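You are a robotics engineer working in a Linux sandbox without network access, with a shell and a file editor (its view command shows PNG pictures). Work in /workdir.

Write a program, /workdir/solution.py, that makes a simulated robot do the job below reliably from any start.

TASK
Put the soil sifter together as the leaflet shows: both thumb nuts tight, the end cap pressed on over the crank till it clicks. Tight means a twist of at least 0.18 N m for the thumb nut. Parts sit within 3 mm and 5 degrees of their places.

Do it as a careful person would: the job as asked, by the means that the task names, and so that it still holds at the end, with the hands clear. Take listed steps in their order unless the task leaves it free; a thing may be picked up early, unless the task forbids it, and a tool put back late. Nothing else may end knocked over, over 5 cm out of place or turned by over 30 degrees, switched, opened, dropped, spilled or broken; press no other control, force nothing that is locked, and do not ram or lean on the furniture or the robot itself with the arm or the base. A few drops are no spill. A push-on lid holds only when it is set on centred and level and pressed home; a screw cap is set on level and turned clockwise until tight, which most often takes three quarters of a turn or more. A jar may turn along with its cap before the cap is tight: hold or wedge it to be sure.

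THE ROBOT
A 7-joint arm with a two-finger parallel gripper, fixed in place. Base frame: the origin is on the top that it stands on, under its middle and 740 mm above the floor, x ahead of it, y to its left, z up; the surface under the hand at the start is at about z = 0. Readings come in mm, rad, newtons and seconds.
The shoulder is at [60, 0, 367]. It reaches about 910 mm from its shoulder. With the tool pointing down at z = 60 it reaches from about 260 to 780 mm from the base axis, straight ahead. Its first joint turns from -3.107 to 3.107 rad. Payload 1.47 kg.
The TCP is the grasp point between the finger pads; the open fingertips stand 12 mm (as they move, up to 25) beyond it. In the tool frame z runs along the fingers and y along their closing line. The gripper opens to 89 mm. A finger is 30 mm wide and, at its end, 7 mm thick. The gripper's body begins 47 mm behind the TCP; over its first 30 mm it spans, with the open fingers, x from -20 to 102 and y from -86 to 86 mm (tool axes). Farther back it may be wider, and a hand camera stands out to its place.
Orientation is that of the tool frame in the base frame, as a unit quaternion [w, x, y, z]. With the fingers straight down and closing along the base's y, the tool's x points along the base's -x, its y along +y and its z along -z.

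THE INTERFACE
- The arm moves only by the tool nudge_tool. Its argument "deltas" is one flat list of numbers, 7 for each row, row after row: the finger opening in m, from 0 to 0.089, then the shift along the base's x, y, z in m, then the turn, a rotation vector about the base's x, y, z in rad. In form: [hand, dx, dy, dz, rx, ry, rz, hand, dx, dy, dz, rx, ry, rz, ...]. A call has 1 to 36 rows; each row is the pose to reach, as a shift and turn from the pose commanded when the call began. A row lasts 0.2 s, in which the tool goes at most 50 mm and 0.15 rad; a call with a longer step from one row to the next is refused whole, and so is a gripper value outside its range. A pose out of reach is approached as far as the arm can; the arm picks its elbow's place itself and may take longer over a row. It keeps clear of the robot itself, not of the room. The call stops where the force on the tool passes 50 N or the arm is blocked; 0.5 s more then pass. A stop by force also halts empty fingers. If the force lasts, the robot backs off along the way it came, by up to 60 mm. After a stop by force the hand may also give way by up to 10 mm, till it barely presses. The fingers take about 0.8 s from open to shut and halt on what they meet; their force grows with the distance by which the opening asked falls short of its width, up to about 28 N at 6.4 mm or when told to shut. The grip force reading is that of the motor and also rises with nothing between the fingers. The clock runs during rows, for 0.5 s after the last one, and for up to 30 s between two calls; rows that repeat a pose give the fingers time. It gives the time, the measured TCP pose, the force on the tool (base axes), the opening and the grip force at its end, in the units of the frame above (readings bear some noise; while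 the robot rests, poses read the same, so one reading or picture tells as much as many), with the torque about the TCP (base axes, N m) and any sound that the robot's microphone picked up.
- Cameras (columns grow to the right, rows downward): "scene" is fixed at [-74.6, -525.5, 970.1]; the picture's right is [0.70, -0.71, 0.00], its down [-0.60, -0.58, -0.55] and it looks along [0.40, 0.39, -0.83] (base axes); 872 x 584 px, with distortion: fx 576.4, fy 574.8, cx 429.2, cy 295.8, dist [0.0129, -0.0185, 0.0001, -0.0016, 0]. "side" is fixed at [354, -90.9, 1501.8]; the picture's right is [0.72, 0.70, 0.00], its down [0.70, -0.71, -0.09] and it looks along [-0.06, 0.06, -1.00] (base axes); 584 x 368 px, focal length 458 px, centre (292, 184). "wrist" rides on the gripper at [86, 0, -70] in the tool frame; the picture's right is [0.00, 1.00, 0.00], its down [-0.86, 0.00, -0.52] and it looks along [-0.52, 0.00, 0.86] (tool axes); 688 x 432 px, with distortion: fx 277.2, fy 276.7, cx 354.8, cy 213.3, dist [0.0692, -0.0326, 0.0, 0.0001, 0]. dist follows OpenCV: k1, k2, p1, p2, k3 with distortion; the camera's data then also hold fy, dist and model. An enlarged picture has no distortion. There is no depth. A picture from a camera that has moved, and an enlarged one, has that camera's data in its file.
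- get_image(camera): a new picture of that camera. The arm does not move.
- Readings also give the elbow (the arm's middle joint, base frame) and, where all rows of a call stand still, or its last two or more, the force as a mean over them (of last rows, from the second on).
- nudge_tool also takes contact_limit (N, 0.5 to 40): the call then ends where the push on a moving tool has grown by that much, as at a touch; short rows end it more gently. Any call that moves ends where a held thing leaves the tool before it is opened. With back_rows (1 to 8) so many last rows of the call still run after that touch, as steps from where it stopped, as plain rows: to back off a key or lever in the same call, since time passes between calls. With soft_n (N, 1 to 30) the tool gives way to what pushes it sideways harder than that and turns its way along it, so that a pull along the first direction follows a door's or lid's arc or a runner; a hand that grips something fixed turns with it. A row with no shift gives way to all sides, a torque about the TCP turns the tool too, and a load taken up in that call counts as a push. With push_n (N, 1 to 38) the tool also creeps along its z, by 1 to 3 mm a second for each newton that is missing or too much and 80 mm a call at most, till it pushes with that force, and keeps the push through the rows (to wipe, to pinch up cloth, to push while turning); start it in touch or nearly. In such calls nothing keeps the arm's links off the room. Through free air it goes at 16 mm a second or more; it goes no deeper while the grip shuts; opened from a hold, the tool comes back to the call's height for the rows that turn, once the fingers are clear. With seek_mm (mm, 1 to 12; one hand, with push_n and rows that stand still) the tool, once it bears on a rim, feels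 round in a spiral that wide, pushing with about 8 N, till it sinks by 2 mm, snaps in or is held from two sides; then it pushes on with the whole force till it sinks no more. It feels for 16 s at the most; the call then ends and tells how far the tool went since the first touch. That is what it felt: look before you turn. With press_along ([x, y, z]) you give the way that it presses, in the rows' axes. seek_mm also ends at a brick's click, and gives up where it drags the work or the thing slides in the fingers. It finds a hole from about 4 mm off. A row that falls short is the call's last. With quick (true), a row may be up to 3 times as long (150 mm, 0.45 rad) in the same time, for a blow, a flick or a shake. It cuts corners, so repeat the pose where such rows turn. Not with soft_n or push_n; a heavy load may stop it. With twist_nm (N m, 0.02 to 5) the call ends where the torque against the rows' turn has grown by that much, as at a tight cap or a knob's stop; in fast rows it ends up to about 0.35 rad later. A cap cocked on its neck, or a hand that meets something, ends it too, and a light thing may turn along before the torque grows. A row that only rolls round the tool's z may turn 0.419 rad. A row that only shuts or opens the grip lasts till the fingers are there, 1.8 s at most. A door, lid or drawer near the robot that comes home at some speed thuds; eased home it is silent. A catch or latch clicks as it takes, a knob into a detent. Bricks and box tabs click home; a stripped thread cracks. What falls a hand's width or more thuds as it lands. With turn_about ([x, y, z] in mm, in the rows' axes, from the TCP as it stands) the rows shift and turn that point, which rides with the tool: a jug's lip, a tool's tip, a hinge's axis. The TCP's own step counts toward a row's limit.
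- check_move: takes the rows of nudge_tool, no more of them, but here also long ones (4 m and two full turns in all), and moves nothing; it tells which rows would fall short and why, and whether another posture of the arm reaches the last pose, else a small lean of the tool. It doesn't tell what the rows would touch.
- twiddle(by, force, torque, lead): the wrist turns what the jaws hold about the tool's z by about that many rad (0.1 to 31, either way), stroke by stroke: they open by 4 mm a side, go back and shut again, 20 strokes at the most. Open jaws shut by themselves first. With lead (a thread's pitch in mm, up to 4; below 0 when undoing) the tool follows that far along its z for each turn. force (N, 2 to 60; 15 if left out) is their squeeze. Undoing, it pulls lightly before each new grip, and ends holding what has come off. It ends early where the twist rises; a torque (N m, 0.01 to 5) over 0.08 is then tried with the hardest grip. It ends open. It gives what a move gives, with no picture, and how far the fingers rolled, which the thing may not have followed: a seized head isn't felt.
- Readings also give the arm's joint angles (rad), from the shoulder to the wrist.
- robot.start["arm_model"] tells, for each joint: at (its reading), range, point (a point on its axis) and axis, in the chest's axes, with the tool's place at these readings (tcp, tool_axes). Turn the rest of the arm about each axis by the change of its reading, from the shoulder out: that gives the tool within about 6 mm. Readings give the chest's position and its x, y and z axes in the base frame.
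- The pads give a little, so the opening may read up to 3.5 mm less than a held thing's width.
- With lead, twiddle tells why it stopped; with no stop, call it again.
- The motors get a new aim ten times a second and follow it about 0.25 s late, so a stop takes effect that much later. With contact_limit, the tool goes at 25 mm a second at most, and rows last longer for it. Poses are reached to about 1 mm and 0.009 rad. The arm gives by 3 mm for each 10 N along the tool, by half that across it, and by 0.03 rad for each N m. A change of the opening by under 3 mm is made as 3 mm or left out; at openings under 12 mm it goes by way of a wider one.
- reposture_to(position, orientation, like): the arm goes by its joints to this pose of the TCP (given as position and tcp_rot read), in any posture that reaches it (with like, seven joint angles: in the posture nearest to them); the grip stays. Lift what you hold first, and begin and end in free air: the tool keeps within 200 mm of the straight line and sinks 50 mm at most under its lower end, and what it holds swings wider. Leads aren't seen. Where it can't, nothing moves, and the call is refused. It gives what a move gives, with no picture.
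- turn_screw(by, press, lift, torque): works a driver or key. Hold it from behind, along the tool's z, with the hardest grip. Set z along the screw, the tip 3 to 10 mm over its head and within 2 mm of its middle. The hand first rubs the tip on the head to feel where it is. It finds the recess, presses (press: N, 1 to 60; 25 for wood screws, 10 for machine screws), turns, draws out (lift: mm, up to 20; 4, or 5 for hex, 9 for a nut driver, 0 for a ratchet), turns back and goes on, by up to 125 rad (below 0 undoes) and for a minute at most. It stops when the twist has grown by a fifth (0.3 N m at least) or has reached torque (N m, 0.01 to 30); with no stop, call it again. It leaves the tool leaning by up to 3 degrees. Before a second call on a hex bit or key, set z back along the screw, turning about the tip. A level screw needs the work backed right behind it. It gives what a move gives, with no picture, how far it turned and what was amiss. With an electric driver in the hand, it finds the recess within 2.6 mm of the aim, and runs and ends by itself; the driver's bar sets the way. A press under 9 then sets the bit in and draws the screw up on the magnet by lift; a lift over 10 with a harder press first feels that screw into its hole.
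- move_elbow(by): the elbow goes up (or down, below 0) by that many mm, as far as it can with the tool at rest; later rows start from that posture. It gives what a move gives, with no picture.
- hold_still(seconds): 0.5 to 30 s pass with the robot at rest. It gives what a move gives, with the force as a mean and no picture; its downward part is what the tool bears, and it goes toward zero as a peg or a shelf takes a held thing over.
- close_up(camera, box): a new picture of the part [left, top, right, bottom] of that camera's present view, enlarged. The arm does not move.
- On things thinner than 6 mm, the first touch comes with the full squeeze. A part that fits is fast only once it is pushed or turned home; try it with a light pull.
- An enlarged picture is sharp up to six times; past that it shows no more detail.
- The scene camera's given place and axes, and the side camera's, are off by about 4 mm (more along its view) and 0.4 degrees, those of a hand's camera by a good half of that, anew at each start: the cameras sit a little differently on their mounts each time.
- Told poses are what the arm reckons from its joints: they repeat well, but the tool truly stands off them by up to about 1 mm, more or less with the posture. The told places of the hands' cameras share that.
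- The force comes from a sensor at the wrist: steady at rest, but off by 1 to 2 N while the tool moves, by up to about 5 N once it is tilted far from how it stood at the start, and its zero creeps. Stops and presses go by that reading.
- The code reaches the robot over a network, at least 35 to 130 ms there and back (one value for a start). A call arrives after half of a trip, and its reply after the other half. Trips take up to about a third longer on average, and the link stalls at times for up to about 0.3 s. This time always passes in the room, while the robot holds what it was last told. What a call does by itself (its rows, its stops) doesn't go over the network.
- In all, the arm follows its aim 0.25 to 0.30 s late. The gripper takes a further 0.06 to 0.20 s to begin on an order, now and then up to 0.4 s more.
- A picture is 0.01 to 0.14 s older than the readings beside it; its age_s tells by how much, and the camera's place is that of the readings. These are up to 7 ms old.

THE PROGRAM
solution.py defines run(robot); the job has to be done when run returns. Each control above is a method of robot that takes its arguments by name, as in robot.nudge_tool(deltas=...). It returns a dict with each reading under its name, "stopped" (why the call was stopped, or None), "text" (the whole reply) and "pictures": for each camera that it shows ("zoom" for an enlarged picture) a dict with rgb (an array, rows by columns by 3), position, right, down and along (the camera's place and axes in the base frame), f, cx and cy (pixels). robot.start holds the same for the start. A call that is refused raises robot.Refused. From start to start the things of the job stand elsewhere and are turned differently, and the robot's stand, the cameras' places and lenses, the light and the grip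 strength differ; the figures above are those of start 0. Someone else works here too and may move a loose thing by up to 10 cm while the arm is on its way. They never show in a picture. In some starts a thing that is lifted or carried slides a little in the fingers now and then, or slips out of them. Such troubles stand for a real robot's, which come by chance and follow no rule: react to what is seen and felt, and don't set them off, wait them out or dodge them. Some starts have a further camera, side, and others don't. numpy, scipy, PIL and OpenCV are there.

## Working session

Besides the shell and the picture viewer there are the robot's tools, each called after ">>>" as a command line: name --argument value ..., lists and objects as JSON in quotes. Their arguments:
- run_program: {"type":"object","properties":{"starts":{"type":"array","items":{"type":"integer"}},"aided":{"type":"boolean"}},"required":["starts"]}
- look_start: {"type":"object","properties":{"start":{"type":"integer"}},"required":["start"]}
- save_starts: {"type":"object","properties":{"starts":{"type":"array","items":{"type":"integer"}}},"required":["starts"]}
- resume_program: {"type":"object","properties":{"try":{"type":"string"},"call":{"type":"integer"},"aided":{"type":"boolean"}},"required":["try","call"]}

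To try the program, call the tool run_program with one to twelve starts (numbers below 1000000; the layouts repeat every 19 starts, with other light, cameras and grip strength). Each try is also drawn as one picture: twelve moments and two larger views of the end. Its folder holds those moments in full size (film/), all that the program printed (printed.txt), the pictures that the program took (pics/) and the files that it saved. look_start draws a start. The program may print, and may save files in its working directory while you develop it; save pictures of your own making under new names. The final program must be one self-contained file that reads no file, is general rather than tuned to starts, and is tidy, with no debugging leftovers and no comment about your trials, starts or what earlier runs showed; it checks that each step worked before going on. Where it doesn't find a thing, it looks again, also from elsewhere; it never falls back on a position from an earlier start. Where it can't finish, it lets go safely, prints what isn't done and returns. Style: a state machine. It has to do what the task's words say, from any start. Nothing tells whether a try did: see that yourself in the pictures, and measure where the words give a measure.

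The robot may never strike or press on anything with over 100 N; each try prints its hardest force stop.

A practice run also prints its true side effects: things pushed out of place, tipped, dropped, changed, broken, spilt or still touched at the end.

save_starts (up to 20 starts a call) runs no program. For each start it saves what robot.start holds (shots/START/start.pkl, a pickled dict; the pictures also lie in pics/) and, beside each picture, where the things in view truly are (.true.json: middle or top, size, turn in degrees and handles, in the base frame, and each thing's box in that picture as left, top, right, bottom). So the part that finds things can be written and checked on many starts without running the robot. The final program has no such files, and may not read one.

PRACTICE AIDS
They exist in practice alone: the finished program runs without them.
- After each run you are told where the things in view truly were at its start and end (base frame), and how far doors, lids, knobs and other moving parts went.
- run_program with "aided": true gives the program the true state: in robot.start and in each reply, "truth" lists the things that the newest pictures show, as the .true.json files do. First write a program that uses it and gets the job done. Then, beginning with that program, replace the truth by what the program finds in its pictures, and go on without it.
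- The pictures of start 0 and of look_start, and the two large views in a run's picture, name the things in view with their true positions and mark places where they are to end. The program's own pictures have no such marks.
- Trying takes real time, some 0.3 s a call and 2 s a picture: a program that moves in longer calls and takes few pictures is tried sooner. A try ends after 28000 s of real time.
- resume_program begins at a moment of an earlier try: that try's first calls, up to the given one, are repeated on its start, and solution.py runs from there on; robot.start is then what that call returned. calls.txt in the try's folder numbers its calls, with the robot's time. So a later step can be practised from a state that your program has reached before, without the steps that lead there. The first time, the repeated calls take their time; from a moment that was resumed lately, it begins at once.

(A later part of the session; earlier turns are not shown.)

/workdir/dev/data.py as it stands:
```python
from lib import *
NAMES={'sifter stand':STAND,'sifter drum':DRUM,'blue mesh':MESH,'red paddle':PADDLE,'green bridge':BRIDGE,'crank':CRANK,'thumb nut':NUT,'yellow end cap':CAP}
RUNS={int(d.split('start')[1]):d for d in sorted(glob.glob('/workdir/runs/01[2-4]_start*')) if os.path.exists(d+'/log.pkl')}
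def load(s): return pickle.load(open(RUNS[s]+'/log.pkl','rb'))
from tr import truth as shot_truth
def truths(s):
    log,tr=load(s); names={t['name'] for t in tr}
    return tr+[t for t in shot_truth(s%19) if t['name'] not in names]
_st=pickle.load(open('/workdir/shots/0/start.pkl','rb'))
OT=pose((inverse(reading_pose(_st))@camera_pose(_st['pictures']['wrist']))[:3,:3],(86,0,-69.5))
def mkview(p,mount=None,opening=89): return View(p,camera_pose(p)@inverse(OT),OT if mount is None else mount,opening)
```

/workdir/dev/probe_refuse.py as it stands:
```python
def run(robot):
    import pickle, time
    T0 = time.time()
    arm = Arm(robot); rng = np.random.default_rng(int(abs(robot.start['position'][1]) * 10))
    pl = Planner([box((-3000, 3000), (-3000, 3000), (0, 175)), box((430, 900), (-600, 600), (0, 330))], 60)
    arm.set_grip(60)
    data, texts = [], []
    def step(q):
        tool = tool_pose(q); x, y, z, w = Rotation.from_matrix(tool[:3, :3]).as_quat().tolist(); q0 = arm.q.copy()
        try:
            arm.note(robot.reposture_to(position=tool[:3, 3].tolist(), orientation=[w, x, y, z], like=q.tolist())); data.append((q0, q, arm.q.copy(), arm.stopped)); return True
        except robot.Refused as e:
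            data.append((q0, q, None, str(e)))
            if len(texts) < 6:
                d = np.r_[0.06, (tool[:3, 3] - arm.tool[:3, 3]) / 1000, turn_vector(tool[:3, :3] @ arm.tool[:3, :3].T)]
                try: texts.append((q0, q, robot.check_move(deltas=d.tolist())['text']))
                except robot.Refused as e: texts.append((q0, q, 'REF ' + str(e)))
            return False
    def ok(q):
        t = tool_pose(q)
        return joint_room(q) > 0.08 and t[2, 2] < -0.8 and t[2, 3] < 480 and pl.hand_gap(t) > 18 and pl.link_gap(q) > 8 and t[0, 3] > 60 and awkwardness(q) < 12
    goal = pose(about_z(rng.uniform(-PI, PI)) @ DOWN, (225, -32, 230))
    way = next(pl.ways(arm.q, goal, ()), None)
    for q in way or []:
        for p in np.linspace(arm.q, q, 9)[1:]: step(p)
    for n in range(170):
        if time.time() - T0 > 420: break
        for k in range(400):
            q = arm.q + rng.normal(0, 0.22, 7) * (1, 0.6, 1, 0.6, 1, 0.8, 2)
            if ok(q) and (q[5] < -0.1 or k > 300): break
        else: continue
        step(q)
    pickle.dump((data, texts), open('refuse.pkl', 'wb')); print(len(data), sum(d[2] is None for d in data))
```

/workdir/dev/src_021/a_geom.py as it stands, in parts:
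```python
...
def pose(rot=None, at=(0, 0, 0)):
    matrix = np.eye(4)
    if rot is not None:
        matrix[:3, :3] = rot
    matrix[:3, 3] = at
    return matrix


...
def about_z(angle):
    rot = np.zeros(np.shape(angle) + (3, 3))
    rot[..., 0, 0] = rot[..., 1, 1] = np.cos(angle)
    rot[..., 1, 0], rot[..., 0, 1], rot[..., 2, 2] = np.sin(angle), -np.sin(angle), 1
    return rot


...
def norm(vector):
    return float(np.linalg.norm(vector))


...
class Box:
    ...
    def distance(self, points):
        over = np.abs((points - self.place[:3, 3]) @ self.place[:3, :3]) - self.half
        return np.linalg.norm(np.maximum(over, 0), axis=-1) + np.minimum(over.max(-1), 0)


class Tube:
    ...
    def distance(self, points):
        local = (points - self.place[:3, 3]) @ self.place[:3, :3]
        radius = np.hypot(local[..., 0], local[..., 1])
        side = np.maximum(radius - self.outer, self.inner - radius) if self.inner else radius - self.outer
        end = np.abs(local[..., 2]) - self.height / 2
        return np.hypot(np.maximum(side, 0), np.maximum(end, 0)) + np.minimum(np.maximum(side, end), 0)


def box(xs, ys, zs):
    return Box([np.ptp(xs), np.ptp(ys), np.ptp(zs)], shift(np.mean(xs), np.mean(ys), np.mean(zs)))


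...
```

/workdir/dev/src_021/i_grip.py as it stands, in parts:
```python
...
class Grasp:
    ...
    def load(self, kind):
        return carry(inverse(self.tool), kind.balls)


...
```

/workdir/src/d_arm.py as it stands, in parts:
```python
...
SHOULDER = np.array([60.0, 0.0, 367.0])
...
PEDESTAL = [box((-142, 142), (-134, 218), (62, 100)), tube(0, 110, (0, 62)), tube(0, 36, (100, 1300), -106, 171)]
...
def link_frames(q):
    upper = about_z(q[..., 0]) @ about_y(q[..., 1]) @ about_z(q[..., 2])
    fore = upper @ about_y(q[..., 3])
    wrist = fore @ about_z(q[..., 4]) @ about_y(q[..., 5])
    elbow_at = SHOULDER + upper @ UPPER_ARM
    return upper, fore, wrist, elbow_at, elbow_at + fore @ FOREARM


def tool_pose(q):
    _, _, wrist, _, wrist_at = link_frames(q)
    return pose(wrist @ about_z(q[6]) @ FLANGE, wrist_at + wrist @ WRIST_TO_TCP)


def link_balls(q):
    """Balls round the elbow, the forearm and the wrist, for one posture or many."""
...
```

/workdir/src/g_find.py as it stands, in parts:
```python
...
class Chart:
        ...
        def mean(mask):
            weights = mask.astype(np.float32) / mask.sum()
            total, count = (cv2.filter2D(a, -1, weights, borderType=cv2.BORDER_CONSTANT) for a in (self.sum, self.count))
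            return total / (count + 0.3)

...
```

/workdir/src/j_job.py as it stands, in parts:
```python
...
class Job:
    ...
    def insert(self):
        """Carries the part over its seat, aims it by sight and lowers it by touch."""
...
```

>>> run_program --starts '[0,1,2,4,5,6]' --aided true

```text
start 0: the program ran to its end; ended at 268 s after 171 calls; force stops 1, the hardest at 75 N; side effects: none; picture: runs/026_start0/film.png
truly, at the start (base frame, mm): sifter stand middle [327.0, 6.0, 68.0], turned 15.0 degrees; sifter drum middle [223.0, 224.0, 35.0], turned -85.0 degrees; blue mesh middle [416.0, 366.0, 19.0], turned 81.0 degrees; red paddle middle [406.0, -353.0, 21.0], turned -69.0 degrees; green bridge middle [171.0, -312.0, 26.0], turned -93.0 degrees; crank middle [330.0, -292.0, 30.0], turned -37.0 degrees; thumb nut middle [334.0, -403.0, 17.0], turned 123.0 degrees; thumb nut middle [282.0, -485.0, 14.0], turned 2.0 degrees; yellow end cap middle [285.0, -349.0, 17.0], turned 48.0 degrees; sifter leaflet middle [590.0, -12.0, 133.0], turned -91.0 degrees; right sifter parts board middle [291.0, -319.0, 19.0], turned -93.0 degrees
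truly, at the end (base frame, mm): sifter stand middle [327.0, 6.0, 68.0], turned 15.0 degrees; sifter drum middle [223.0, 224.0, 35.0], turned -85.0 degrees; blue mesh middle [416.0, 366.0, 19.0], turned 81.0 degrees; red paddle middle [406.0, -353.0, 21.0], turned -69.0 degrees; green bridge middle [171.0, -312.0, 26.0], turned -93.0 degrees; crank middle [330.0, -292.0, 30.0], turned -37.0 degrees; thumb nut middle [334.0, -403.0, 17.0], turned 123.0 degrees; thumb nut middle [282.0, -485.0, 14.0], turned 2.0 degrees; yellow end cap middle [285.0, -349.0, 17.0], turned 48.0 degrees; left sifter parts board middle [290.0, 292.0, 5.0], turned -85.0 degrees; green tape gun middle [97.0, 648.0, 29.0], turned 4.0 degrees; yellow cloth middle [398.0, 598.0, 25.0], its own corners [[466.0, 662.0, 1.0], [411.0, 578.0, 1.0], [316.0, 466.0, 1.0], [359.0, 691.0, 4.0]], 25% lying open
170 0

start 1: the program ran to its end; ended at 235 s after 171 calls; force stops 0; side effects: none; picture: runs/026_start1/film.png
truly, at the start (base frame, mm): sifter stand middle [326.0, -118.0, 68.0], turned -24.0 degrees; sifter drum middle [237.0, 116.0, 35.0], turned -84.0 degrees; blue mesh middle [432.0, 247.0, 19.0], turned 84.0 degrees; red paddle middle [439.0, -387.0, 52.0], turned -169.0 degrees; green bridge middle [200.0, -425.0, 26.0], turned -90.0 degrees; crank middle [499.0, -511.0, 16.0], turned -60.0 degrees; thumb nut middle [280.0, -364.0, 17.0], turned 139.0 degrees; thumb nut middle [289.0, -472.0, 17.0], turned 46.0 degrees; yellow end cap middle [315.0, -538.0, 17.0], turned 144.0 degrees; right sifter parts board middle [320.0, -425.0, 19.0], turned -90.0 degrees
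truly, at the end (base frame, mm): sifter stand middle [326.0, -118.0, 68.0], turned -24.0 degrees; sifter drum middle [237.0, 116.0, 35.0], turned -84.0 degrees; blue mesh middle [432.0, 247.0, 19.0], turned 84.0 degrees; red paddle middle [439.0, -387.0, 52.0], turned -169.0 degrees; green bridge middle [200.0, -425.0, 26.0], turned -90.0 degrees; crank middle [499.0, -511.0, 16.0], turned -60.0 degrees; thumb nut middle [280.0, -364.0, 17.0], turned 139.0 degrees; thumb nut middle [289.0, -472.0, 17.0], turned 46.0 degrees; yellow end cap middle [315.0, -538.0, 17.0], turned 144.0 degrees; right sifter parts board middle [320.0, -425.0, 19.0], turned -90.0 degrees; sifter leaflet middle [594.0, -117.0, 133.0], turned -90.0 degrees
170 0

start 2: the program ran to its end; ended at 289 s after 195 calls; force stops 0; side effects: none; picture: runs/026_start2/film.png
truly, at the start (base frame, mm): sifter stand middle [289.0, 89.0, 68.0], turned 81.0 degrees; sifter drum middle [218.0, 341.0, 35.0], turned -91.0 degrees; blue mesh middle [399.0, 413.0, 19.0], turned -97.0 degrees; red paddle middle [289.0, -136.0, 52.0], turned -180.0 degrees; green bridge middle [190.0, -238.0, 26.0], turned -92.0 degrees; crank middle [370.0, -382.0, 30.0], turned 138.0 degrees; thumb nut middle [332.0, -253.0, 17.0], turned -33.0 degrees; thumb nut middle [383.0, -203.0, 17.0], turned 10.0 degrees; yellow end cap middle [447.0, -239.0, 17.0], turned 102.0 degrees; sifter leaflet middle [590.0, 80.0, 133.0], turned -90.0 degrees; left sifter parts board middle [291.0, 401.0, 5.0], turned -91.0 degrees
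truly, at the end (base frame, mm): sifter stand middle [289.0, 89.0, 68.0], turned 81.0 degrees; sifter drum middle [218.0, 341.0, 35.0], turned -91.0 degrees; blue mesh middle [399.0, 413.0, 19.0], turned -97.0 degrees; red paddle middle [289.0, -136.0, 52.0], turned -180.0 degrees; green bridge middle [190.0, -238.0, 26.0], turned -92.0 degrees; crank middle [370.0, -382.0, 30.0], turned 138.0 degrees; thumb nut middle [332.0, -253.0, 17.0], turned -33.0 degrees; thumb nut middle [383.0, -203.0, 17.0], turned 10.0 degrees; yellow end cap middle [447.0, -239.0, 17.0], turned 102.0 degrees; sifter leaflet middle [590.0, 80.0, 133.0], turned -90.0 degrees; left sifter parts board middle [291.0, 401.0, 5.0], turned -91.0 degrees; right sifter parts board middle [309.0, -242.0, 19.0], turned -92.0 degrees
194 0

start 4: the program ran to its end; ended at 266 s after 171 calls; force stops 2, the hardest at 130 N; side effects: none; picture: runs/026_start4/film.png
truly, at the start (base frame, mm): sifter stand middle [325.0, -119.0, 68.0], turned 74.0 degrees; sifter drum middle [248.0, 123.0, 35.0], turned -90.0 degrees; blue mesh middle [402.0, 257.0, 19.0], turned -90.0 degrees; red paddle middle [385.0, -422.0, 52.0], turned -17.0 degrees; green bridge middle [200.0, -425.0, 26.0], turned -90.0 degrees; crank middle [372.0, -533.0, 30.0], turned -14.0 degrees; thumb nut middle [487.0, -383.0, 13.0], turned 99.0 degrees; thumb nut middle [490.0, -428.0, 10.0], turned -69.0 degrees; yellow end cap middle [280.0, -500.0, 17.0], turned -90.0 degrees; right sifter parts board middle [320.0, -425.0, 19.0], turned -90.0 degrees; sifter leaflet middle [590.0, -120.0, 133.0], turned -90.0 degrees
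truly, at the end (base frame, mm): sifter stand middle [325.0, -119.0, 68.0], turned 74.0 degrees; sifter drum middle [248.0, 123.0, 35.0], turned -90.0 degrees; blue mesh middle [402.0, 257.0, 19.0], turned -90.0 degrees; red paddle middle [385.0, -422.0, 52.0], turned -17.0 degrees; green bridge middle [200.0, -425.0, 26.0], turned -90.0 degrees; crank middle [372.0, -533.0, 30.0], turned -14.0 degrees; thumb nut middle [487.0, -383.0, 13.0], turned 99.0 degrees; thumb nut middle [490.0, -428.0, 10.0], turned -69.0 degrees; yellow end cap middle [280.0, -500.0, 17.0], turned -90.0 degrees; left sifter parts board middle [320.0, 185.0, 5.0], turned -90.0 degrees; potted snake plant middle [602.0, 435.0, 289.0], turned 90.0 degrees; yellow cloth middle [397.0, 498.0, 25.0], its own corners [[465.0, 563.0, 1.0], [411.0, 478.0, 1.0], [316.0, 366.0, 1.0], [359.0, 591.0, 4.0]], 25% lying open
170 0

start 5: the program ran to its end; ended at 284 s after 171 calls; force stops 1, the hardest at 69 N; side effects: none; picture: runs/026_start5/film.png
truly, at the start (base frame, mm): sifter stand middle [276.0, -92.0, 68.0], turned 89.0 degrees; sifter drum middle [233.0, 138.0, 35.0], turned -87.0 degrees; blue mesh middle [398.0, 303.0, 19.0], turned -170.0 degrees; red paddle middle [437.0, -406.0, 21.0], turned -40.0 degrees; green bridge middle [194.0, -380.0, 26.0], turned -88.0 degrees; crank middle [341.0, -474.0, 30.0], turned -162.0 degrees; thumb nut middle [298.0, -297.0, 17.0], turned -52.0 degrees; thumb nut middle [432.0, -481.0, 17.0], turned 156.0 degrees; yellow end cap middle [340.0, -356.0, 17.0], turned -81.0 degrees; sifter leaflet middle [593.0, -60.0, 133.0], turned -90.0 degrees; right sifter parts board middle [313.0, -376.0, 19.0], turned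 -88.0 degrees
truly, at the end (base frame, mm): sifter stand middle [276.0, -92.0, 68.0], turned 89.0 degrees; sifter drum middle [233.0, 138.0, 35.0], turned -87.0 degrees; blue mesh middle [398.0, 303.0, 19.0], turned -170.0 degrees; red paddle middle [437.0, -406.0, 21.0], turned -40.0 degrees; green bridge middle [194.0, -380.0, 26.0], turned -88.0 degrees; crank middle [341.0, -474.0, 30.0], turned -162.0 degrees; thumb nut middle [298.0, -297.0, 17.0], turned -52.0 degrees; thumb nut middle [432.0, -481.0, 17.0], turned 156.0 degrees; yellow end cap middle [340.0, -356.0, 17.0], turned -81.0 degrees; left sifter parts board middle [301.0, 204.0, 5.0], turned -87.0 degrees; potted snake plant middle [602.0, 485.0, 289.0], turned 90.0 degrees; sifter leaflet middle [593.0, -60.0, 133.0], turned -90.0 degrees
170 0

start 6: the program ran to its end; ended at 281 s after 171 calls; force stops 0; side effects: none; picture: runs/026_start6/film.png
truly, at the start (base frame, mm): sifter stand middle [266.0, -171.0, 68.0], turned 69.0 degrees; sifter drum middle [237.0, 72.0, 35.0], turned -86.0 degrees; blue mesh middle [432.0, 189.0, 19.0], turned 86.0 degrees; red paddle middle [430.0, -456.0, 52.0], turned 72.0 degrees; green bridge middle [200.0, -475.0, 26.0], turned -90.0 degrees; crank middle [435.0, -629.0, 25.0], turned 89.0 degrees; thumb nut middle [280.0, -385.0, 17.0], turned -90.0 degrees; thumb nut middle [345.0, -424.0, 17.0], turned 176.0 degrees; yellow end cap middle [337.0, -577.0, 17.0], turned 72.0 degrees; right sifter parts board middle [320.0, -475.0, 19.0], turned -90.0 degrees; sifter leaflet middle [590.0, -170.0, 133.0], turned -90.0 degrees
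truly, at the end (base frame, mm): sifter stand middle [266.0, -171.0, 68.0], turned 69.0 degrees; sifter drum middle [237.0, 72.0, 35.0], turned -86.0 degrees; blue mesh middle [432.0, 189.0, 19.0], turned 86.0 degrees; red paddle middle [430.0, -456.0, 52.0], turned 72.0 degrees; green bridge middle [200.0, -475.0, 26.0], turned -90.0 degrees; crank middle [435.0, -629.0, 25.0], turned 89.0 degrees; thumb nut middle [280.0, -385.0, 17.0], turned -90.0 degrees; thumb nut middle [345.0, -424.0, 17.0], turned 176.0 degrees; yellow end cap middle [337.0, -577.0, 17.0], turned 72.0 degrees; green tape gun middle [96.0, 498.0, 29.0], turned 4.0 degrees; yellow cloth middle [397.0, 448.0, 25.0], its own corners [[465.0, 513.0, 1.0], [411.0, 428.0, 1.0], [316.0, 316.0, 1.0], [359.0, 541.0, 4.0]], 25% lying open
truly, parts that move: brown carton back bottom flap turns from 90 (shut) to 0 (open) degrees: 0 at the start, 0 to 0 on the way, 0 at the end
170 0
```

```bash
cd /workdir && cat > dev/t25.py <<'E'
import sys; sys.path.insert(0,'dev')
from t19 import *
np.set_printoptions(precision=2,suppress=True,linewidth=200)
for d in sorted(glob.glob('runs/026_*')):
    data,texts=pickle.load(open(d+'/refuse.pkl','rb'))
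    Q=np.array([x[1] for x in data]); print(d,'q min',Q.min(0),'max',Q.max(0),'neg q6',(Q[:,5]<0).mean())
    for i,(q0,q,q1,s) in enumerate(data):
        if s or np.abs(q1-q).max()>0.12: print('  ',i,q0,q,q1,tool_pose(q0)[:3,3].round(),tool_pose(q)[:3,3].round(),tool_pose(q1)[:3,3].round(),s[:100])
E
python dev/t25.py | cut -c1-330 | head -70
```

```text
runs/026_start0 q min [-0.78 -0.64 -1.23  1.58 -0.77  0.47  0.45] max [1.26 0.42 1.39 2.67 0.74 1.97 2.91] neg q6 0.0
   35 [ 0.53  0.13  0.32  1.78 -0.21  0.62  1.97] [ 0.37 -0.03  0.48  2.06 -0.44  0.71  1.66] [ 0.52 -0.02  0.33  2.06 -0.44  0.71  1.67] [504. 466. 460.] [462. 387. 388.] [461. 388. 388.] 
   36 [ 0.52 -0.02  0.33  2.06 -0.44  0.71  1.67] [ 1.12  0.03  0.2   2.11 -0.66  0.77  2.62] [ 0.76  0.04  0.57  2.1  -0.67  0.78  2.63] [461. 388. 388.] [261. 502. 339.] [260. 503. 338.] 
   37 [ 0.76  0.04  0.57  2.1  -0.67  0.78  2.63] [ 0.72  0.07  0.83  2.01 -0.75  0.9   2.18] [ 0.86  0.05  0.68  2.02 -0.74  0.89  2.18] [260. 503. 338.] [172. 540. 367.] [174. 540. 368.] 
   58 [ 0.3   0.19  0.16  1.72 -0.43  1.08  1.32] [ 0.29  0.12  0.38  1.65 -0.54  1.03  1.11] [ 0.4   0.12  0.26  1.66 -0.52  1.02  1.09] [610. 182. 389.] [585. 297. 476.] [585. 297. 475.] 
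   62 [ 0.22  0.01  0.12  1.83 -0.03  0.79  1.34] [0.09 0.16 0.16 1.78 0.04 0.66 1.42] [0.18 0.12 0.09 1.81 0.05 0.68 1.39] [621. 190. 465.] [676. 163. 422.] [663. 172. 432.] the force on the tool passed its limit at 75 N (the readings are from after the stop); the commanded
   96 [-0.4   0.05 -0.58  2.03 -0.32  1.12  2.88] [-0.38  0.03 -0.83  2.09 -0.41  1.07  2.83] [-0.51  0.03 -0.69  2.09 -0.42  1.07  2.84] [ 273. -423.  319.] [ 156. -462.  313.] [ 155. -461.  313.] 
   136 [ 0.69 -0.15 -0.16  2.01 -0.32  1.55  2.14] [ 0.94 -0.05 -0.27  1.83 -0.57  1.34  1.72] [ 0.75 -0.05 -0.09  1.82 -0.56  1.33  1.7 ] [419. 121. 392.] [511. 201. 457.] [512. 201. 458.] 
   142 [ 0.73 -0.17  0.65  1.9  -0.31  1.05  2.38] [ 0.53  0.05  0.71  1.9  -0.41  0.87  2.1 ] [ 0.66  0.05  0.58  1.9  -0.4   0.87  2.1 ] [201. 499. 480.] [299. 518. 406.] [299. 519. 406.] 
runs/026_start1 q min [-1.58 -0.98 -2.08  1.13 -0.5  -1.56 -2.77] max [1.3  0.12 0.81 2.88 2.97 1.6  2.79] neg q6 0.8705882352941177
   18 [-1.22  0.02  0.06  2.51  0.42  0.15  1.07] [-1.58 -0.    0.34  2.45  0.57  0.1   0.84] [-1.25 -0.    0.01  2.44  0.56  0.1   0.85] [ 242. -458.  235.] [ 205. -507.  281.] [ 205. -508.  281.] 
   19 [-1.25 -0.    0.01  2.44  0.56  0.1   0.85] [-1.53  0.01  0.39  2.51  0.2   0.05  1.01] [-1.19  0.01  0.05  2.51  0.23  0.05  0.98] [ 205. -508.  281.] [ 265. -473.  261.] [ 264. -474.  261.] 
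   23 [-1.16  0.12  0.04  2.42  0.51 -0.04  1.4 ] [-1.27  0.05  0.25  2.58  0.57 -0.15  1.5 ] [-1.21  0.06  0.21  2.56  0.7  -0.14  1.39] [ 259. -509.  253.] [ 272. -455.  237.] [ 271. -454.  237.] 
   24 [-1.21  0.06  0.21  2.56  0.7  -0.14  1.39] [-1.21 -0.01  0.11  2.64  1.05 -0.14  2.04] [-1.21 -0.    0.13  2.61  1.2  -0.14  1.9 ] [ 271. -454.  237.] [ 180. -442.  224.] [ 179. -442.  224.] 
   29 [-0.99  0.03 -0.16  2.59  0.76 -0.12  1.91] [-0.9   0.03 -0.37  2.6   0.91 -0.13  2.28] [-1.02  0.03 -0.24  2.59  1.   -0.13  2.19] [ 192. -472.  237.] [ 113. -474.  227.] [ 114. -473.  227.] 
   92 [ 0.92 -0.61 -1.86  1.28  2.29 -1.11 -1.08] [ 1.18 -0.57 -2.08  1.13  2.34 -1.25 -0.96] [ 1.13 -0.62 -1.94  1.15  2.23 -1.29 -0.91] [  94. -574.  450.] [ 120. -557.  466.] [ 121. -557.  466.] 
   127 [ 0.1  -0.06 -0.91  2.24  2.57 -1.38 -1.  ] [ 0.32 -0.06 -0.89  2.34  2.74 -1.12  0.04] [ 0.16 -0.04 -0.74  2.34  2.75 -1.11  0.02] [ 108. -250.  357.] [ 192. -199.  284.] [ 193. -199.  284.] 
   132 [ 0.19 -0.15 -0.73  2.    2.94 -1.13 -0.33] [ 0.08 -0.05 -0.66  2.22  2.85 -1.31 -1.03] [ 0.23 -0.06 -0.8   2.22  2.84 -1.31 -1.02] [ 314. -211.  376.] [ 202. -181.  330.] [ 201. -182.  330.] 
   138 [ 0.42 -0.32 -1.03  2.41  2.69 -0.87 -2.66] [ 0.22 -0.43 -1.15  2.47  2.92 -0.92 -2.77] [ 0.32 -0.57 -1.16  2.48  2.77 -0.95 -2.58] [ 238. -208.  257.] [ 191. -179.  250.] [ 192. -179.  251.] 
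runs/026_start2 q min [ 0.22 -1.02 -2.55  1.44 -0.45 -1.57 -2.94] max [ 2.61  0.22 -0.22  2.76  2.97  1.11  2.27] neg q6 0.9278350515463918
   56 [ 0.94  0.03 -0.98  2.31  2.75 -1.22 -2.41] [ 1.2   0.02 -1.08  2.44  2.73 -1.08 -1.96] [ 1.02  0.01 -0.9   2.44  2.72 -1.09 -1.95] [ 261. -109.  300.] [258. -81. 262.] [257. -80. 262.] 
   70 [ 1.26  0.07 -1.68  2.08  2.86 -0.91 -0.9 ] [ 1.38 -0.   -1.53  1.87  2.78 -0.75 -1.48] [ 1.44 -0.14 -1.47  1.9   2.55 -0.81 -1.27] [ 358. -209.  321.] [ 506. -147.  394.] [ 506. -147.  394.] 
   82 [ 1.34 -0.4  -1.41  1.69  2.74 -1.09 -0.73] [ 1.75 -0.28 -1.22  1.75  2.97 -0.96 -0.19] [ 1.86 -0.39 -1.21  1.76  2.79 -0.99 -0.03] [ 465. -160.  439.] [462. 166. 451.] [462. 165. 451.] 
   113 [ 1.45 -0.48 -2.21  1.45  2.27 -1.58  1.83] [ 1.57 -0.48 -2.53  1.47  2.71 -1.45  0.95] [ 1.49 -0.51 -2.39  1.48  2.65 -1.47  1.01] [ 154. -433.  423.] [ 183. -395.  352.] [ 182. -395.  352.] 
   114 [ 1.49 -0.51 -2.39  1.48  2.65 -1.47  1.01] [ 1.44 -0.29 -2.51  1.51  2.69 -0.98  0.53] [ 1.34 -0.32 -2.37  1.51  2.63 -1.01  0.58] [ 182. -395.  352.] [ 190. -500.  403.] [ 190. -501.  405.] 
   115 [ 1.34 -0.32 -2.37  1.51  2.63 -1.01  0.58] [ 1.37 -0.32 -2.55  1.51  2.59 -0.91  0.17] [ 1.28 -0.33 -2.42  1.55  2.53 -0.92  0.22] [ 190. -501.  405.] [ 124. -540.  400.] [ 126. -534.  393.] 
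   137 [ 2.05  0.04 -1.02  1.89  2.78 -0.95 -1.81] [ 2.37  0.05 -1.12  1.9   2.78 -0.81 -1.6 ] [ 2.14  0.03 -0.87  1.9   2.75 -0.82 -1.57] [343. 306. 379.] [274. 394. 374.] [274. 394. 375.] 
   144 [ 2.13  0.04 -0.86  2.01  2.69 -0.6  -0.59] [ 2.41  0.07 -1.12  2.16  2.54 -0.6  -0.14] [ 2.18  0.04 -0.86  2.18  2.48 -0.61 -0.07] [278. 417. 341.] [288. 370. 299.] [288. 370. 300.] 
   145 [ 2.18  0.04 -0.86  2.18  2.48 -0.61 -0.07] [ 2.42 -0.05 -0.84  2.23  2.45 -0.72  0.57] [ 2.27 -0.04 -0.7   2.23  2.46 -0.72  0.56] [288. 370. 300.] [196. 375. 301.] [196. 375. 301.] 
   150 [ 2.34  0.18 -1.1   2.32  2.74 -0.86  0.19] [ 2.45  0.03 -1.33  2.21  2.56 -0.67  0.37] [ 2.3   0.03 -1.2   2.2   2.57 -0.68  0.36] [255. 222. 247.] [336. 290. 288.] [337. 290. 288.] 
runs/026_start4 q min [-1.1  -1.07 -2.33  1.66 -0.82  0.3  -2.84] max [1.8  0.69 0.31 2.97 1.17 2.01 2.97] neg q6 0.0
   35 [ 0.46  0.39 -1.56  2.28  0.73  0.9   1.13] [ 0.71  0.4  -1.11  1.73  1.04  1.1   0.53] [ 0.73  0.39 -1.19  1.81  1.05  1.07  0.53] [ 314. -381.  244.] [676. -42. 390.] [658. -88. 379.] the force on the tool passed its limit at 130 N (the readings are from after the stop); the commande
   36 [ 0.73  0.39 -1.19  1.81  1.05  1.07  0.53] [ 1.26  0.33 -1.29  1.72  0.64  0.99  0.41] [ 0.83  0.34 -1.2   1.8   0.93  1.03  0.5 ] [658. -88. 379.] [653. 118. 433.] [658. -51. 391.] the force on the tool passed its limit at 53 N (the readings are from after the stop); the commanded
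   93 [ 0.22 -0.03 -1.04  2.18 -0.05  1.4   1.98] [ 0.43 -0.07 -1.06  2.16 -0.22  1.32  2.66] [ 0.28 -0.05 -0.92  2.16 -0.2   1.32  2.65] [ 287. -259.  279.] [ 334. -257.  288.] [ 334. -257.  289.] 
   99 [-0.14  0.   -0.72  1.84 -0.03  1.85  2.62] [ 0.09 -0.03 -0.72  1.83  0.06  1.94  2.24] [-0.03 -0.03 -0.6   1.83  0.06  1.94  2.23] [ 273. -265.  394.] [ 327. -176.  410.] [ 327. -175.  410.] 
   100 [-0.03 -0.03 -0.6   1.83  0.06  1.94  2.23] [-0.3  -0.04 -0.52  1.71  0.03  1.85  1.38] [-0.12 -0.05 -0.7   1.71  0.02  1.84  1.39] [ 327. -175.  410.] [ 316. -268.  446.] [ 316. -268.  447.] 
   102 [-0.3  -0.08 -0.86  1.82  0.18  1.89  1.54] [ 0.06  0.03 -0.82  1.86 -0.02  1.9   1.1 ] [-0.1   0.02 -0.65  1.86 -0.03  1.9   1.11] [ 232. -288.  425.] [ 292. -226.  386.] [ 291. -226.  386.] 
runs/026_start5 q min [-1.43 -0.84 -1.14  1.23 -0.6   0.72 -2.96] max [0.17 0.56 0.61 2.71 0.65 1.98 2.92] neg q6 0.0
   23 [-0.58 -0.1  -0.46  2.02  0.09  1.34 -0.67] [-0.88  0.03 -0.52  2.11  0.15  1.4  -0.54] [-0.76  0.03 -0.64  2.11  0.15  1.4  -0.54] [ 289. -350.  362.] [ 153. -357.  286.] [ 154. -357.  286.] 
   56 [-0.74  0.19 -0.03  1.81 -0.59  1.41 -2.51] [-0.91  0.12  0.12  1.82 -0.17  1.51 -2.39] [-0.78  0.11 -0.03  1.83 -0.16  1.51 -2.41] [ 312. -423.  351.] [ 333. -337.  346.] [ 332. -338.  346.] 
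   66 [-1.24  0.22 -0.3   1.52  0.04  1.82 -2.59] [-0.95  0.07 -0.39  1.6   0.26  1.98 -2.28] [-1.11  0.07 -0.22  1.59  0.25  1.98 -2.27] [  86. -435.  407.] [ 208. -343.  457.] [ 209. -343.  458.] 
   70 [-0.96  0.01 -0.22  1.8   0.16  1.83 -2.59] [-0.5  -0.03 -0.36  1.75 -0.15  1.83 -2.61] [-0.8  -0.03 -0.07  1.76 -0.14  1.83 -2.62] [ 233. -315.  405.] [ 269. -303.  432.] [ 269. -302.  431.] 
   95 [-0.78 -0.11 -0.6   1.83  0.34  1.17 -0.67] [-1.12  0.05 -0.45  1.89  0.37  1.24 -0.2 ] [-0.88  0.06 -0.7   1.89  0.38  1.25 -0.21] [ 215. -488.  473.] [ 138. -484.  368.] [ 136. -484.  368.] 
   96 [-0.88  0.06 -0.7   1.89  0.38  1.25 -0.21] [-1.03  0.02 -0.64  1.93  0.63  1.4   0.85] [-0.91  0.02 -0.76  1.93  0.63  1.4   0.85] [ 136. -484.  368.] [ 150. -457.  387.] [ 151. -457.  387.] 
   124 [ 0.15  0.27 -0.3   1.46 -0.11  1.48  0.48] [ 0.12  0.16  0.13  1.55 -0.27  1.16  0.61] [ 0.1   0.15 -0.11  1.62 -0.17  1.24  0.6 ] [590. -96. 415.] [643.  88. 465.] [614. -39. 423.] the force on the tool passed its limit at 69 N (the readings are from after the stop); the commanded
runs/026_start6 q min [-1.42 -0.92 -1.78  1.07 -0.88  0.55 -2.85] max [1.62 0.73 1.11 2.74 1.01 2.25 2.97] neg q6 0.0
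   74 [-0.64  0.28 -0.67  1.79  0.55  1.12 -1.27] [-0.67  0.01 -0.87  1.71  0.48  1.45 -2.01] [-0.81  0.01 -0.74  1.71  0.48  1.45 -2.02] [ 299. -502.  327.] [ 182. -476.  465.] [ 180. -477.  465.] 
   75 [-0.81  0.01 -0.74  1.71  0.48  1.45 -2.02] [-0.99 -0.08 -0.7   1.9   0.35  1.35 -2.7 ] [-0.87 -0.09 -0.81  1.9   0.33  1.34 -2.69] [ 180. -477.  465.] [  80. -461.  415.] [  80. -461.  415.] 
   76 [-0.87 -0.09 -0.81  1.9   0.33  1.34 -2.69] [-0.51  0.04 -0.74  1.85  0.47  1.51 -2.26] [-0.65  0.04 -0.6   1.84  0.46  1.5  -2.26] [  80. -461.  415.] [ 299. -378.  393.] [ 301. -377.  393.] 
```

```bash
cd /workdir && python - <<'E'
s=open('dev/probe_refuse.py').read()
a=s.index("    goal = pose(about_z(rng"); b=s.index("    pickle.dump")
s=s[:a]+'''    sg = rng.choice([-1, 1]); M = np.array([sg, 1, sg, 1, sg, 1, 1])
    for q in ([-0.6, -0.5, 0.3, 1.9, 0, 1.2, arm.q[6] * 0.5], [-0.6, -0.7, 0.3, 1.9, -1.4, 0.3, 0], [-0.6, -0.7, 0.3, 2.0, -2.8, -0.9, 0], [-1, -0.5, 0.6, 2.4, -2.8, -0.9, 0]):
        for p in np.linspace(arm.q, np.array(q) * M, 6)[1:]: step(p)
    for n in range(220):
        if time.time() - T0 > 420: break
        for k in range(3000):
            q = arm.q + rng.normal(0, 0.16, 7) * (1, 0.6, 1, 0.6, 1, 0.8, 2.5)
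            r = norm((tool_pose(q)[:3, 3] - SHOULDER)[:2]); r0 = norm((arm.tool[:3, 3] - SHOULDER)[:2])
            if (r < 230 or r < r0) and q[5] < -0.1 and ok(q): break
        else: continue
        step(q)
'''+s[b:]
s=s.replace("box((430, 900), (-600, 600), (0, 330))","box((480, 900), (-600, 600), (0, 1330))").replace("(0, 175)","(0, 140)")
open('dev/probe_refuse.py','w').write(s)
E
cat src/a_geom.py src/d_arm.py > solution.py; echo 'DOWN = np.diag([1.0, -1.0, -1.0])' >> solution.py; cat dev/probe_refuse.py >> solution.py; python -c "exec(open('solution.py').read())
for q in ([-0.6, -0.5, 0.3, 1.9, 0, 1.2, 0], [-0.6, -0.7, 0.3, 1.9, -1.4, 0.3, 0], [-0.6, -0.7, 0.3, 2.0, -2.8, -0.9, 0], [-1, -0.5, 0.6, 2.4, -2.8, -0.9, 0]): print(tool_pose(np.array(q))[:3,2:].T.round(1))"
```

```text
[[ 4.000e-01 -3.000e-01 -9.000e-01]
 [ 4.742e+02 -1.087e+02  6.011e+02]]
[[ 8.000e-01 -5.000e-01  3.000e-01]
 [ 4.658e+02 -4.670e+01  8.963e+02]]
[[ 8.000e-01 -1.000e-01 -6.000e-01]
 [ 3.995e+02 -3.000e-01  5.714e+02]]
[[ 3.000e-01 -1.000e-01 -1.000e+00]
 [ 3.335e+02 -5.490e+01  3.254e+02]]
```

>>> run_program --starts '[0,1,2,4]' --aided true

```text
start 0: the program ran to its end; ended at 287 s after 241 calls; force stops 0; side effects: none; picture: runs/027_start0/film.png
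truly, at the start (base frame, mm): sifter stand middle [327.0, 6.0, 68.0], turned 15.0 degrees; sifter drum middle [223.0, 224.0, 35.0], turned -85.0 degrees; blue mesh middle [416.0, 366.0, 19.0], turned 81.0 degrees; red paddle middle [406.0, -353.0, 21.0], turned -69.0 degrees; green bridge middle [171.0, -312.0, 26.0], turned -93.0 degrees; crank middle [330.0, -292.0, 30.0], turned -37.0 degrees; thumb nut middle [334.0, -403.0, 17.0], turned 123.0 degrees; thumb nut middle [282.0, -485.0, 14.0], turned 2.0 degrees; yellow end cap middle [285.0, -349.0, 17.0], turned 48.0 degrees; sifter leaflet middle [590.0, -12.0, 133.0], turned -91.0 degrees; right sifter parts board middle [291.0, -319.0, 19.0], turned -93.0 degrees
truly, at the end (base frame, mm): sifter stand middle [327.0, 6.0, 68.0], turned 15.0 degrees; sifter drum middle [223.0, 224.0, 35.0], turned -85.0 degrees; blue mesh middle [416.0, 366.0, 19.0], turned 81.0 degrees; red paddle middle [406.0, -353.0, 21.0], turned -69.0 degrees; green bridge middle [171.0, -312.0, 26.0], turned -93.0 degrees; crank middle [330.0, -292.0, 30.0], turned -37.0 degrees; thumb nut middle [334.0, -403.0, 17.0], turned 123.0 degrees; thumb nut middle [282.0, -485.0, 14.0], turned 2.0 degrees; yellow end cap middle [285.0, -349.0, 17.0], turned 48.0 degrees; right sifter parts board middle [291.0, -319.0, 19.0], turned -93.0 degrees
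240 0

start 1: the program ran to its end; ended at 259 s after 247 calls; force stops 0; side effects: none; picture: runs/027_start1/film.png
truly, at the start (base frame, mm): sifter stand middle [326.0, -118.0, 68.0], turned -24.0 degrees; sifter drum middle [237.0, 116.0, 35.0], turned -84.0 degrees; blue mesh middle [432.0, 247.0, 19.0], turned 84.0 degrees; red paddle middle [439.0, -387.0, 52.0], turned -169.0 degrees; green bridge middle [200.0, -425.0, 26.0], turned -90.0 degrees; crank middle [499.0, -511.0, 16.0], turned -60.0 degrees; thumb nut middle [280.0, -364.0, 17.0], turned 139.0 degrees; thumb nut middle [289.0, -472.0, 17.0], turned 46.0 degrees; yellow end cap middle [315.0, -538.0, 17.0], turned 144.0 degrees; right sifter parts board middle [320.0, -425.0, 19.0], turned -90.0 degrees
truly, at the end (base frame, mm): sifter stand middle [326.0, -118.0, 68.0], turned -24.0 degrees; sifter drum middle [237.0, 116.0, 35.0], turned -84.0 degrees; blue mesh middle [432.0, 247.0, 19.0], turned 84.0 degrees; red paddle middle [439.0, -387.0, 52.0], turned -169.0 degrees; green bridge middle [200.0, -425.0, 26.0], turned -90.0 degrees; crank middle [499.0, -511.0, 16.0], turned -60.0 degrees; thumb nut middle [280.0, -364.0, 17.0], turned 139.0 degrees; thumb nut middle [289.0, -472.0, 17.0], turned 46.0 degrees; yellow end cap middle [315.0, -538.0, 17.0], turned 144.0 degrees; right sifter parts board middle [320.0, -425.0, 19.0], turned -90.0 degrees
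240 27

start 2: the program ran to its end; ended at 307 s after 241 calls; force stops 0; side effects: none; picture: runs/027_start2/film.png
truly, at the start (base frame, mm): sifter stand middle [289.0, 89.0, 68.0], turned 81.0 degrees; sifter drum middle [218.0, 341.0, 35.0], turned -91.0 degrees; blue mesh middle [399.0, 413.0, 19.0], turned -97.0 degrees; red paddle middle [289.0, -136.0, 52.0], turned -180.0 degrees; green bridge middle [190.0, -238.0, 26.0], turned -92.0 degrees; crank middle [370.0, -382.0, 30.0], turned 138.0 degrees; thumb nut middle [332.0, -253.0, 17.0], turned -33.0 degrees; thumb nut middle [383.0, -203.0, 17.0], turned 10.0 degrees; yellow end cap middle [447.0, -239.0, 17.0], turned 102.0 degrees; sifter leaflet middle [590.0, 80.0, 133.0], turned -90.0 degrees; left sifter parts board middle [291.0, 401.0, 5.0], turned -91.0 degrees
truly, at the end (base frame, mm): sifter stand middle [289.0, 89.0, 68.0], turned 81.0 degrees; sifter drum middle [218.0, 341.0, 35.0], turned -91.0 degrees; blue mesh middle [399.0, 413.0, 19.0], turned -97.0 degrees; red paddle middle [289.0, -136.0, 52.0], turned -180.0 degrees; green bridge middle [190.0, -238.0, 26.0], turned -92.0 degrees; crank middle [370.0, -382.0, 30.0], turned 138.0 degrees; thumb nut middle [332.0, -253.0, 17.0], turned -33.0 degrees; thumb nut middle [383.0, -203.0, 17.0], turned 10.0 degrees; yellow end cap middle [447.0, -239.0, 17.0], turned 102.0 degrees; left sifter parts board middle [291.0, 401.0, 5.0], turned -91.0 degrees
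240 0

start 4: the program ran to its end; ended at 265 s after 247 calls; force stops 0; side effects: none; picture: runs/027_start4/film.png
truly, at the start (base frame, mm): sifter stand middle [325.0, -119.0, 68.0], turned 74.0 degrees; sifter drum middle [248.0, 123.0, 35.0], turned -90.0 degrees; blue mesh middle [402.0, 257.0, 19.0], turned -90.0 degrees; red paddle middle [385.0, -422.0, 52.0], turned -17.0 degrees; green bridge middle [200.0, -425.0, 26.0], turned -90.0 degrees; crank middle [372.0, -533.0, 30.0], turned -14.0 degrees; thumb nut middle [487.0, -383.0, 13.0], turned 99.0 degrees; thumb nut middle [490.0, -428.0, 10.0], turned -69.0 degrees; yellow end cap middle [280.0, -500.0, 17.0], turned -90.0 degrees; right sifter parts board middle [320.0, -425.0, 19.0], turned -90.0 degrees; sifter leaflet middle [590.0, -120.0, 133.0], turned -90.0 degrees
truly, at the end (base frame, mm): sifter stand middle [325.0, -119.0, 68.0], turned 74.0 degrees; sifter drum middle [248.0, 123.0, 35.0], turned -90.0 degrees; blue mesh middle [402.0, 257.0, 19.0], turned -90.0 degrees; red paddle middle [385.0, -422.0, 52.0], turned -17.0 degrees; green bridge middle [200.0, -425.0, 26.0], turned -90.0 degrees; crank middle [372.0, -533.0, 30.0], turned -14.0 degrees; thumb nut middle [487.0, -383.0, 13.0], turned 99.0 degrees; thumb nut middle [490.0, -428.0, 10.0], turned -69.0 degrees; yellow end cap middle [280.0, -500.0, 17.0], turned -90.0 degrees; left sifter parts board middle [320.0, 185.0, 5.0], turned -90.0 degrees; sifter leaflet middle [590.0, -120.0, 133.0], turned -90.0 degrees
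240 26
```

```bash
cd /workdir && cat > dev/t26.py <<'E'
import sys; sys.path.insert(0,'dev')
from t19 import *
np.set_printoptions(precision=2,suppress=True,linewidth=200)
for d in sorted(glob.glob('runs/027_*')):
    data,texts=pickle.load(open(d+'/refuse.pkl','rb'))
    Q=np.array([x[1] for x in data]); print(d,'q min',Q.min(0),'max',Q.max(0),'neg q6',(Q[:,5]<0).mean())
    n=0
    for i,(q0,q,q1,s) in enumerate(data):
        if q1 is None and n<14: n+=1; print('  ',i,q0,q,tool_pose(q0)[:3,3].round(),tool_pose(q)[:3,3].round(),s[:60])
    for t in texts[:3]: print(t)
E
python dev/t26.py | cut -c1-420 | head -70
```

```text
runs/027_start0 q min [-0.53 -1.03 -1.17  1.9  -0.   -1.58 -2.95] max [1.34 0.14 0.33 2.74 2.97 1.21 2.4 ] neg q6 0.9541666666666667
runs/027_start1 q min [-2.65 -1.   -2.05  1.9  -2.97 -1.55 -0.08] max [0.18 0.83 2.05 2.91 0.02 1.2  2.96] neg q6 0.9541666666666667
   9 [-0.6  -0.66  0.3   1.9  -1.13  0.48  0.18] [-0.6 -0.7  0.3  1.9 -1.4  0.3  0. ] [ 469. -101.  868.] [466. -47. 896.] it found no way there; nothing moved
   12 [-0.55 -0.67  0.28  1.95 -1.8  -0.04  0.09] [-0.6  -0.68  0.3   1.96 -2.13 -0.35  0.07] [505.  22. 823.] [499.  52. 741.] it found no way there; nothing moved
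   13 [-0.55 -0.67  0.28  1.95 -1.8  -0.04  0.09] [-0.6  -0.69  0.3   1.98 -2.47 -0.62  0.04] [505.  22. 823.] [464.  43. 647.] it found no way there; nothing moved
   14 [-0.55 -0.67  0.28  1.95 -1.8  -0.04  0.09] [-0.6 -0.7  0.3  2.  -2.8 -0.9  0. ] [505.  22. 823.] [399.  -0. 571.] it found no way there; nothing moved
   41 [-0.99 -0.57  1.69  2.41 -2.83 -1.25  1.1 ] [-1.25 -0.6   1.52  2.33 -2.95 -1.26  1.09] [163. 117. 247.] [239.  51. 284.] it found no way there; nothing moved
   43 [-1.06 -0.65  1.37  2.29 -2.86 -1.26  1.35] [-1.14 -0.61  1.3   2.31 -2.7  -1.47  0.95] [249.  91. 299.] [214. 116. 319.] it found no way there; nothing moved
   51 [-0.8  -0.41  0.99  2.66 -2.45 -1.14  2.16] [-0.61 -0.4   1.06  2.71 -2.44 -1.27  2.64] [180. 152. 251.] [ 94. 166. 263.] it found no way there; nothing moved
   52 [-0.8  -0.41  0.99  2.66 -2.45 -1.14  2.16] [-0.79 -0.4   1.07  2.73 -2.36 -1.27  1.76] [180. 152. 251.] [122. 175. 262.] it found no way there; nothing moved
   53 [-0.8  -0.41  0.99  2.66 -2.45 -1.14  2.16] [-1.02 -0.4   0.93  2.62 -2.66 -1.12  2.25] [180. 152. 251.] [205.  69. 253.] it found no way there; nothing moved
   59 [-0.72 -0.38  1.39  2.69 -2.24 -1.14  2.52] [-0.66 -0.36  1.19  2.73 -2.39 -1.18  2.5 ] [ 78. 220. 228.] [ 86. 177. 242.] it found no way there; nothing moved
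   64 [-0.76 -0.41  1.36  2.7  -2.38 -1.1   2.85] [-0.56 -0.43  1.08  2.77 -2.34 -1.17  2.26] [ 98. 178. 216.] [ 91. 183. 238.] it found no way there; nothing moved
   67 [-1.12 -0.46  1.28  2.54 -2.58 -1.07  2.08] [-1.18 -0.44  1.27  2.62 -2.79 -1.01  2.21] [225. 106. 233.] [197.  38. 221.] it found no way there; nothing moved
   70 [-1.08 -0.61  1.18  2.62 -2.54 -1.02  2.31] [-1.21 -0.55  1.09  2.66 -2.66 -0.95  2.45] [229.  82. 223.] [228.  20. 220.] it found no way there; nothing moved
   76 [-1.36 -0.77  0.98  2.59 -2.51 -1.27  2.09] [-1.4  -0.63  0.93  2.59 -2.65 -1.28  2.09] [243.  33. 276.] [215.  11. 285.] it found no way there; nothing moved
(array([-0.6 , -0.66,  0.3 ,  1.9 , -1.13,  0.48,  0.18]), array([-0.6, -0.7,  0.3,  1.9, -1.4,  0.3,  0. ]), 'every row is in reach')
(array([-0.55, -0.67,  0.28,  1.95, -1.8 , -0.04,  0.09]), array([-0.6 , -0.68,  0.3 ,  1.96, -2.13, -0.35,  0.07]), 'every row is in reach')
(array([-0.55, -0.67,  0.28,  1.95, -1.8 , -0.04,  0.09]), array([-0.6 , -0.69,  0.3 ,  1.98, -2.47, -0.62,  0.04]), 'every row is in reach')
runs/027_start2 q min [-0.01 -1.02 -1.64  1.9  -0.46 -1.58 -2.95] max [2.45 0.07 1.05 2.74 2.97 1.2  2.96] neg q6 0.9541666666666667
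runs/027_start4 q min [-2.57 -0.91 -1.3   1.9  -2.97 -1.57 -1.15] max [0.1  0.41 1.45 2.9  0.02 1.2  2.59] neg q6 0.9541666666666667
   9 [-0.59 -0.66  0.29  1.9  -1.13  0.48  0.23] [-0.6 -0.7  0.3  1.9 -1.4  0.3  0. ] [ 469. -101.  870.] [466. -47. 896.] it found no way there; nothing moved
   12 [-0.55 -0.67  0.28  1.95 -1.78 -0.04  0.1 ] [-0.6  -0.68  0.3   1.96 -2.13 -0.35  0.09] [504.  23. 825.] [498.  53. 742.] it found no way there; nothing moved
   13 [-0.55 -0.67  0.28  1.95 -1.78 -0.04  0.1 ] [-0.6  -0.69  0.3   1.98 -2.47 -0.62  0.05] [504.  23. 825.] [465.  43. 648.] it found no way there; nothing moved
   14 [-0.55 -0.67  0.28  1.95 -1.78 -0.04  0.1 ] [-0.6 -0.7  0.3  2.  -2.8 -0.9  0. ] [504.  23. 825.] [399.  -0. 571.] it found no way there; nothing moved
   24 [-1.34 -0.61  0.83  2.33 -2.72 -1.41  0.42] [-1.42 -0.69  0.94  2.45 -2.73 -1.28  1.01] [262.  -3. 363.] [244. -22. 314.] it found no way there; nothing moved
   26 [-1.14 -0.62  1.    2.38 -2.72 -1.24  1.16] [-1.11 -0.53  1.09  2.39 -2.82 -1.27  1.03] [269.  42. 314.] [243.  46. 308.] it found no way there; nothing moved
   28 [-1.11 -0.66  1.08  2.3  -2.79 -1.44  1.94] [-1.13 -0.68  1.06  2.32 -2.93 -1.45  1.56] [238.  68. 348.] [222.  28. 358.] it found no way there; nothing moved
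   31 [-1.38 -0.85  0.98  2.5  -2.56 -1.44  2.12] [-1.25 -0.77  0.84  2.59 -2.59 -1.36  2.19] [235.  45. 314.] [220.  39. 306.] it found no way there; nothing moved
   36 [-1.29 -0.74  0.83  2.73 -2.18 -1.41  2.09] [-1.39 -0.58  0.91  2.9  -2.15 -1.28  1.83] [263. 107. 301.] [232. 110. 254.] it found no way there; nothing moved
   38 [-1.14 -0.66  0.69  2.71 -2.26 -1.34  2.02] [-1.16 -0.6   0.64  2.74 -2.38 -1.22  1.81] [259. 103. 311.] [247.  64. 285.] it found no way there; nothing moved
   43 [-1.42 -0.75  1.13  2.55 -2.42 -1.33  1.03] [-1.38 -0.84  1.05  2.51 -2.69 -1.2   1.16] [251.  67. 272.] [245. -14. 285.] it found no way there; nothing moved
   44 [-1.42 -0.75  1.13  2.55 -2.42 -1.33  1.03] [-1.31 -0.78  1.11  2.64 -2.47 -1.38  1.07] [251.  67. 272.] [202.  81. 266.] it found no way there; nothing moved
   46 [-1.68 -0.58  0.92  2.58 -2.38 -1.2   0.43] [-1.78 -0.61  0.61  2.66 -2.41 -1.23  0.44] [288. -21. 281.] [256. -82. 305.] it found no way there; nothing moved
   48 [-1.5  -0.67  0.94  2.59 -2.38 -1.18  0.73] [-1.33 -0.6   1.13  2.51 -2.6  -1.21  0.8 ] [285.  11. 272.] [245.  47. 267.] it found no way there; nothing moved
(array([-0.59, -0.66,  0.29,  1.9 , -1.13,  0.48,  0.23]), array([-0.6, -0.7,  0.3,  1.9, -1.4,  0.3,  0. ]), 'every row is in reach')
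(array([-0.55, -0.67,  0.28,  1.95, -1.78, -0.04,  0.1 ]), array([-0.6 , -0.68,  0.3 ,  1.96, -2.13, -0.35,  0.09]), 'every row is in reach')
(array([-0.55, -0.67,  0.28,  1.95, -1.78, -0.04,  0.1 ]), array([-0.6 , -0.69,  0.3 ,  1.98, -2.47, -0.62,  0.05]), 'every row is in reach')
```

```bash
cd /workdir && cat > dev/t26.py <<'E'
import sys; sys.path.insert(0,'dev')
from t19 import *
np.set_printoptions(precision=2,suppress=True,linewidth=200)
D=[]
for d in sorted(glob.glob('runs/02[67]_*')): D+=pickle.load(open(d+'/refuse.pkl','rb'))[0]
Q=np.array([x[1] for x in D]); R=np.array([x[2] is None for x in D])
pickle.dump((Q,R),open('dev/refuse_all.pkl','wb'))
L=link_balls(Q)
def auc(f):
    a=f[R]; b=f[~R]; return (a[:,None]<b[None]).mean()
for k in range(L.shape[1]):
    g=PEDESTAL[2].distance(L[:,k,:3])-L[:,k,3]
    print(k,'auc',auc(g).round(2),'refused',np.percentile(g[R],[0,25,50,75,100]),'ok',np.percentile(g[~R],[0,1,5,25]))
for j in range(7): print('q',j+1,np.percentile(Q[R,j],[0,10,50,90,100]))
T=np.array([tool_pose(q) for q in Q]); E=link_frames(Q)[3]; W=link_frames(Q)[4]
import matplotlib
E
python dev/t26.py 2>&1 | cut -c1-220
```

```text
0 auc 0.77 refused [ 46.29  70.41  90.6  148.95 186.01] ok [ 50.23  60.56  76.31 114.63]
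1 auc 0.78 refused [-31.93  26.13  50.34 140.2  208.18] ok [-26.02   9.6   27.42  93.69]
2 auc 0.67 refused [ 39.2  139.8  187.72 256.87 311.52] ok [ 20.8   52.19  92.92 174.01]
3 auc 0.63 refused [114.46 188.67 246.01 274.35 363.1 ] ok [ 11.    65.69 119.56 219.42]
4 auc 0.61 refused [174.87 239.43 303.47 327.42 415.37] ok [ 17.05  71.84 139.   265.64]
5 auc 0.6 refused [236.89 303.36 364.57 388.96 472.04] ok [ 12.99  93.22 176.32 318.28]
6 auc 0.7 refused [175.17 280.98 306.23 337.44 421.8 ] ok [ 51.08 102.83 181.12 299.13]
7 auc 0.71 refused [176.85 302.29 321.67 351.74 411.47] ok [ 67.17 124.62 202.67 317.27]
q 1 [-2.5  -2.19 -1.31 -0.6  -0.05]
q 2 [-1.   -0.78 -0.6  -0.36 -0.06]
q 3 [0.3  0.3  0.93 1.18 1.52]
q 4 [1.9  1.98 2.59 2.76 2.91]
q 5 [-2.95 -2.8  -2.55 -2.25 -1.4 ]
q 6 [-1.51 -1.41 -1.21 -0.67  0.3 ]
q 7 [-0.41  0.01  1.27  2.48  2.68]
Traceback (most recent call last):
  File "/workdir/dev/t26.py", line 16, in <module>
    import matplotlib
ModuleNotFoundError: No module named 'matplotlib'
```

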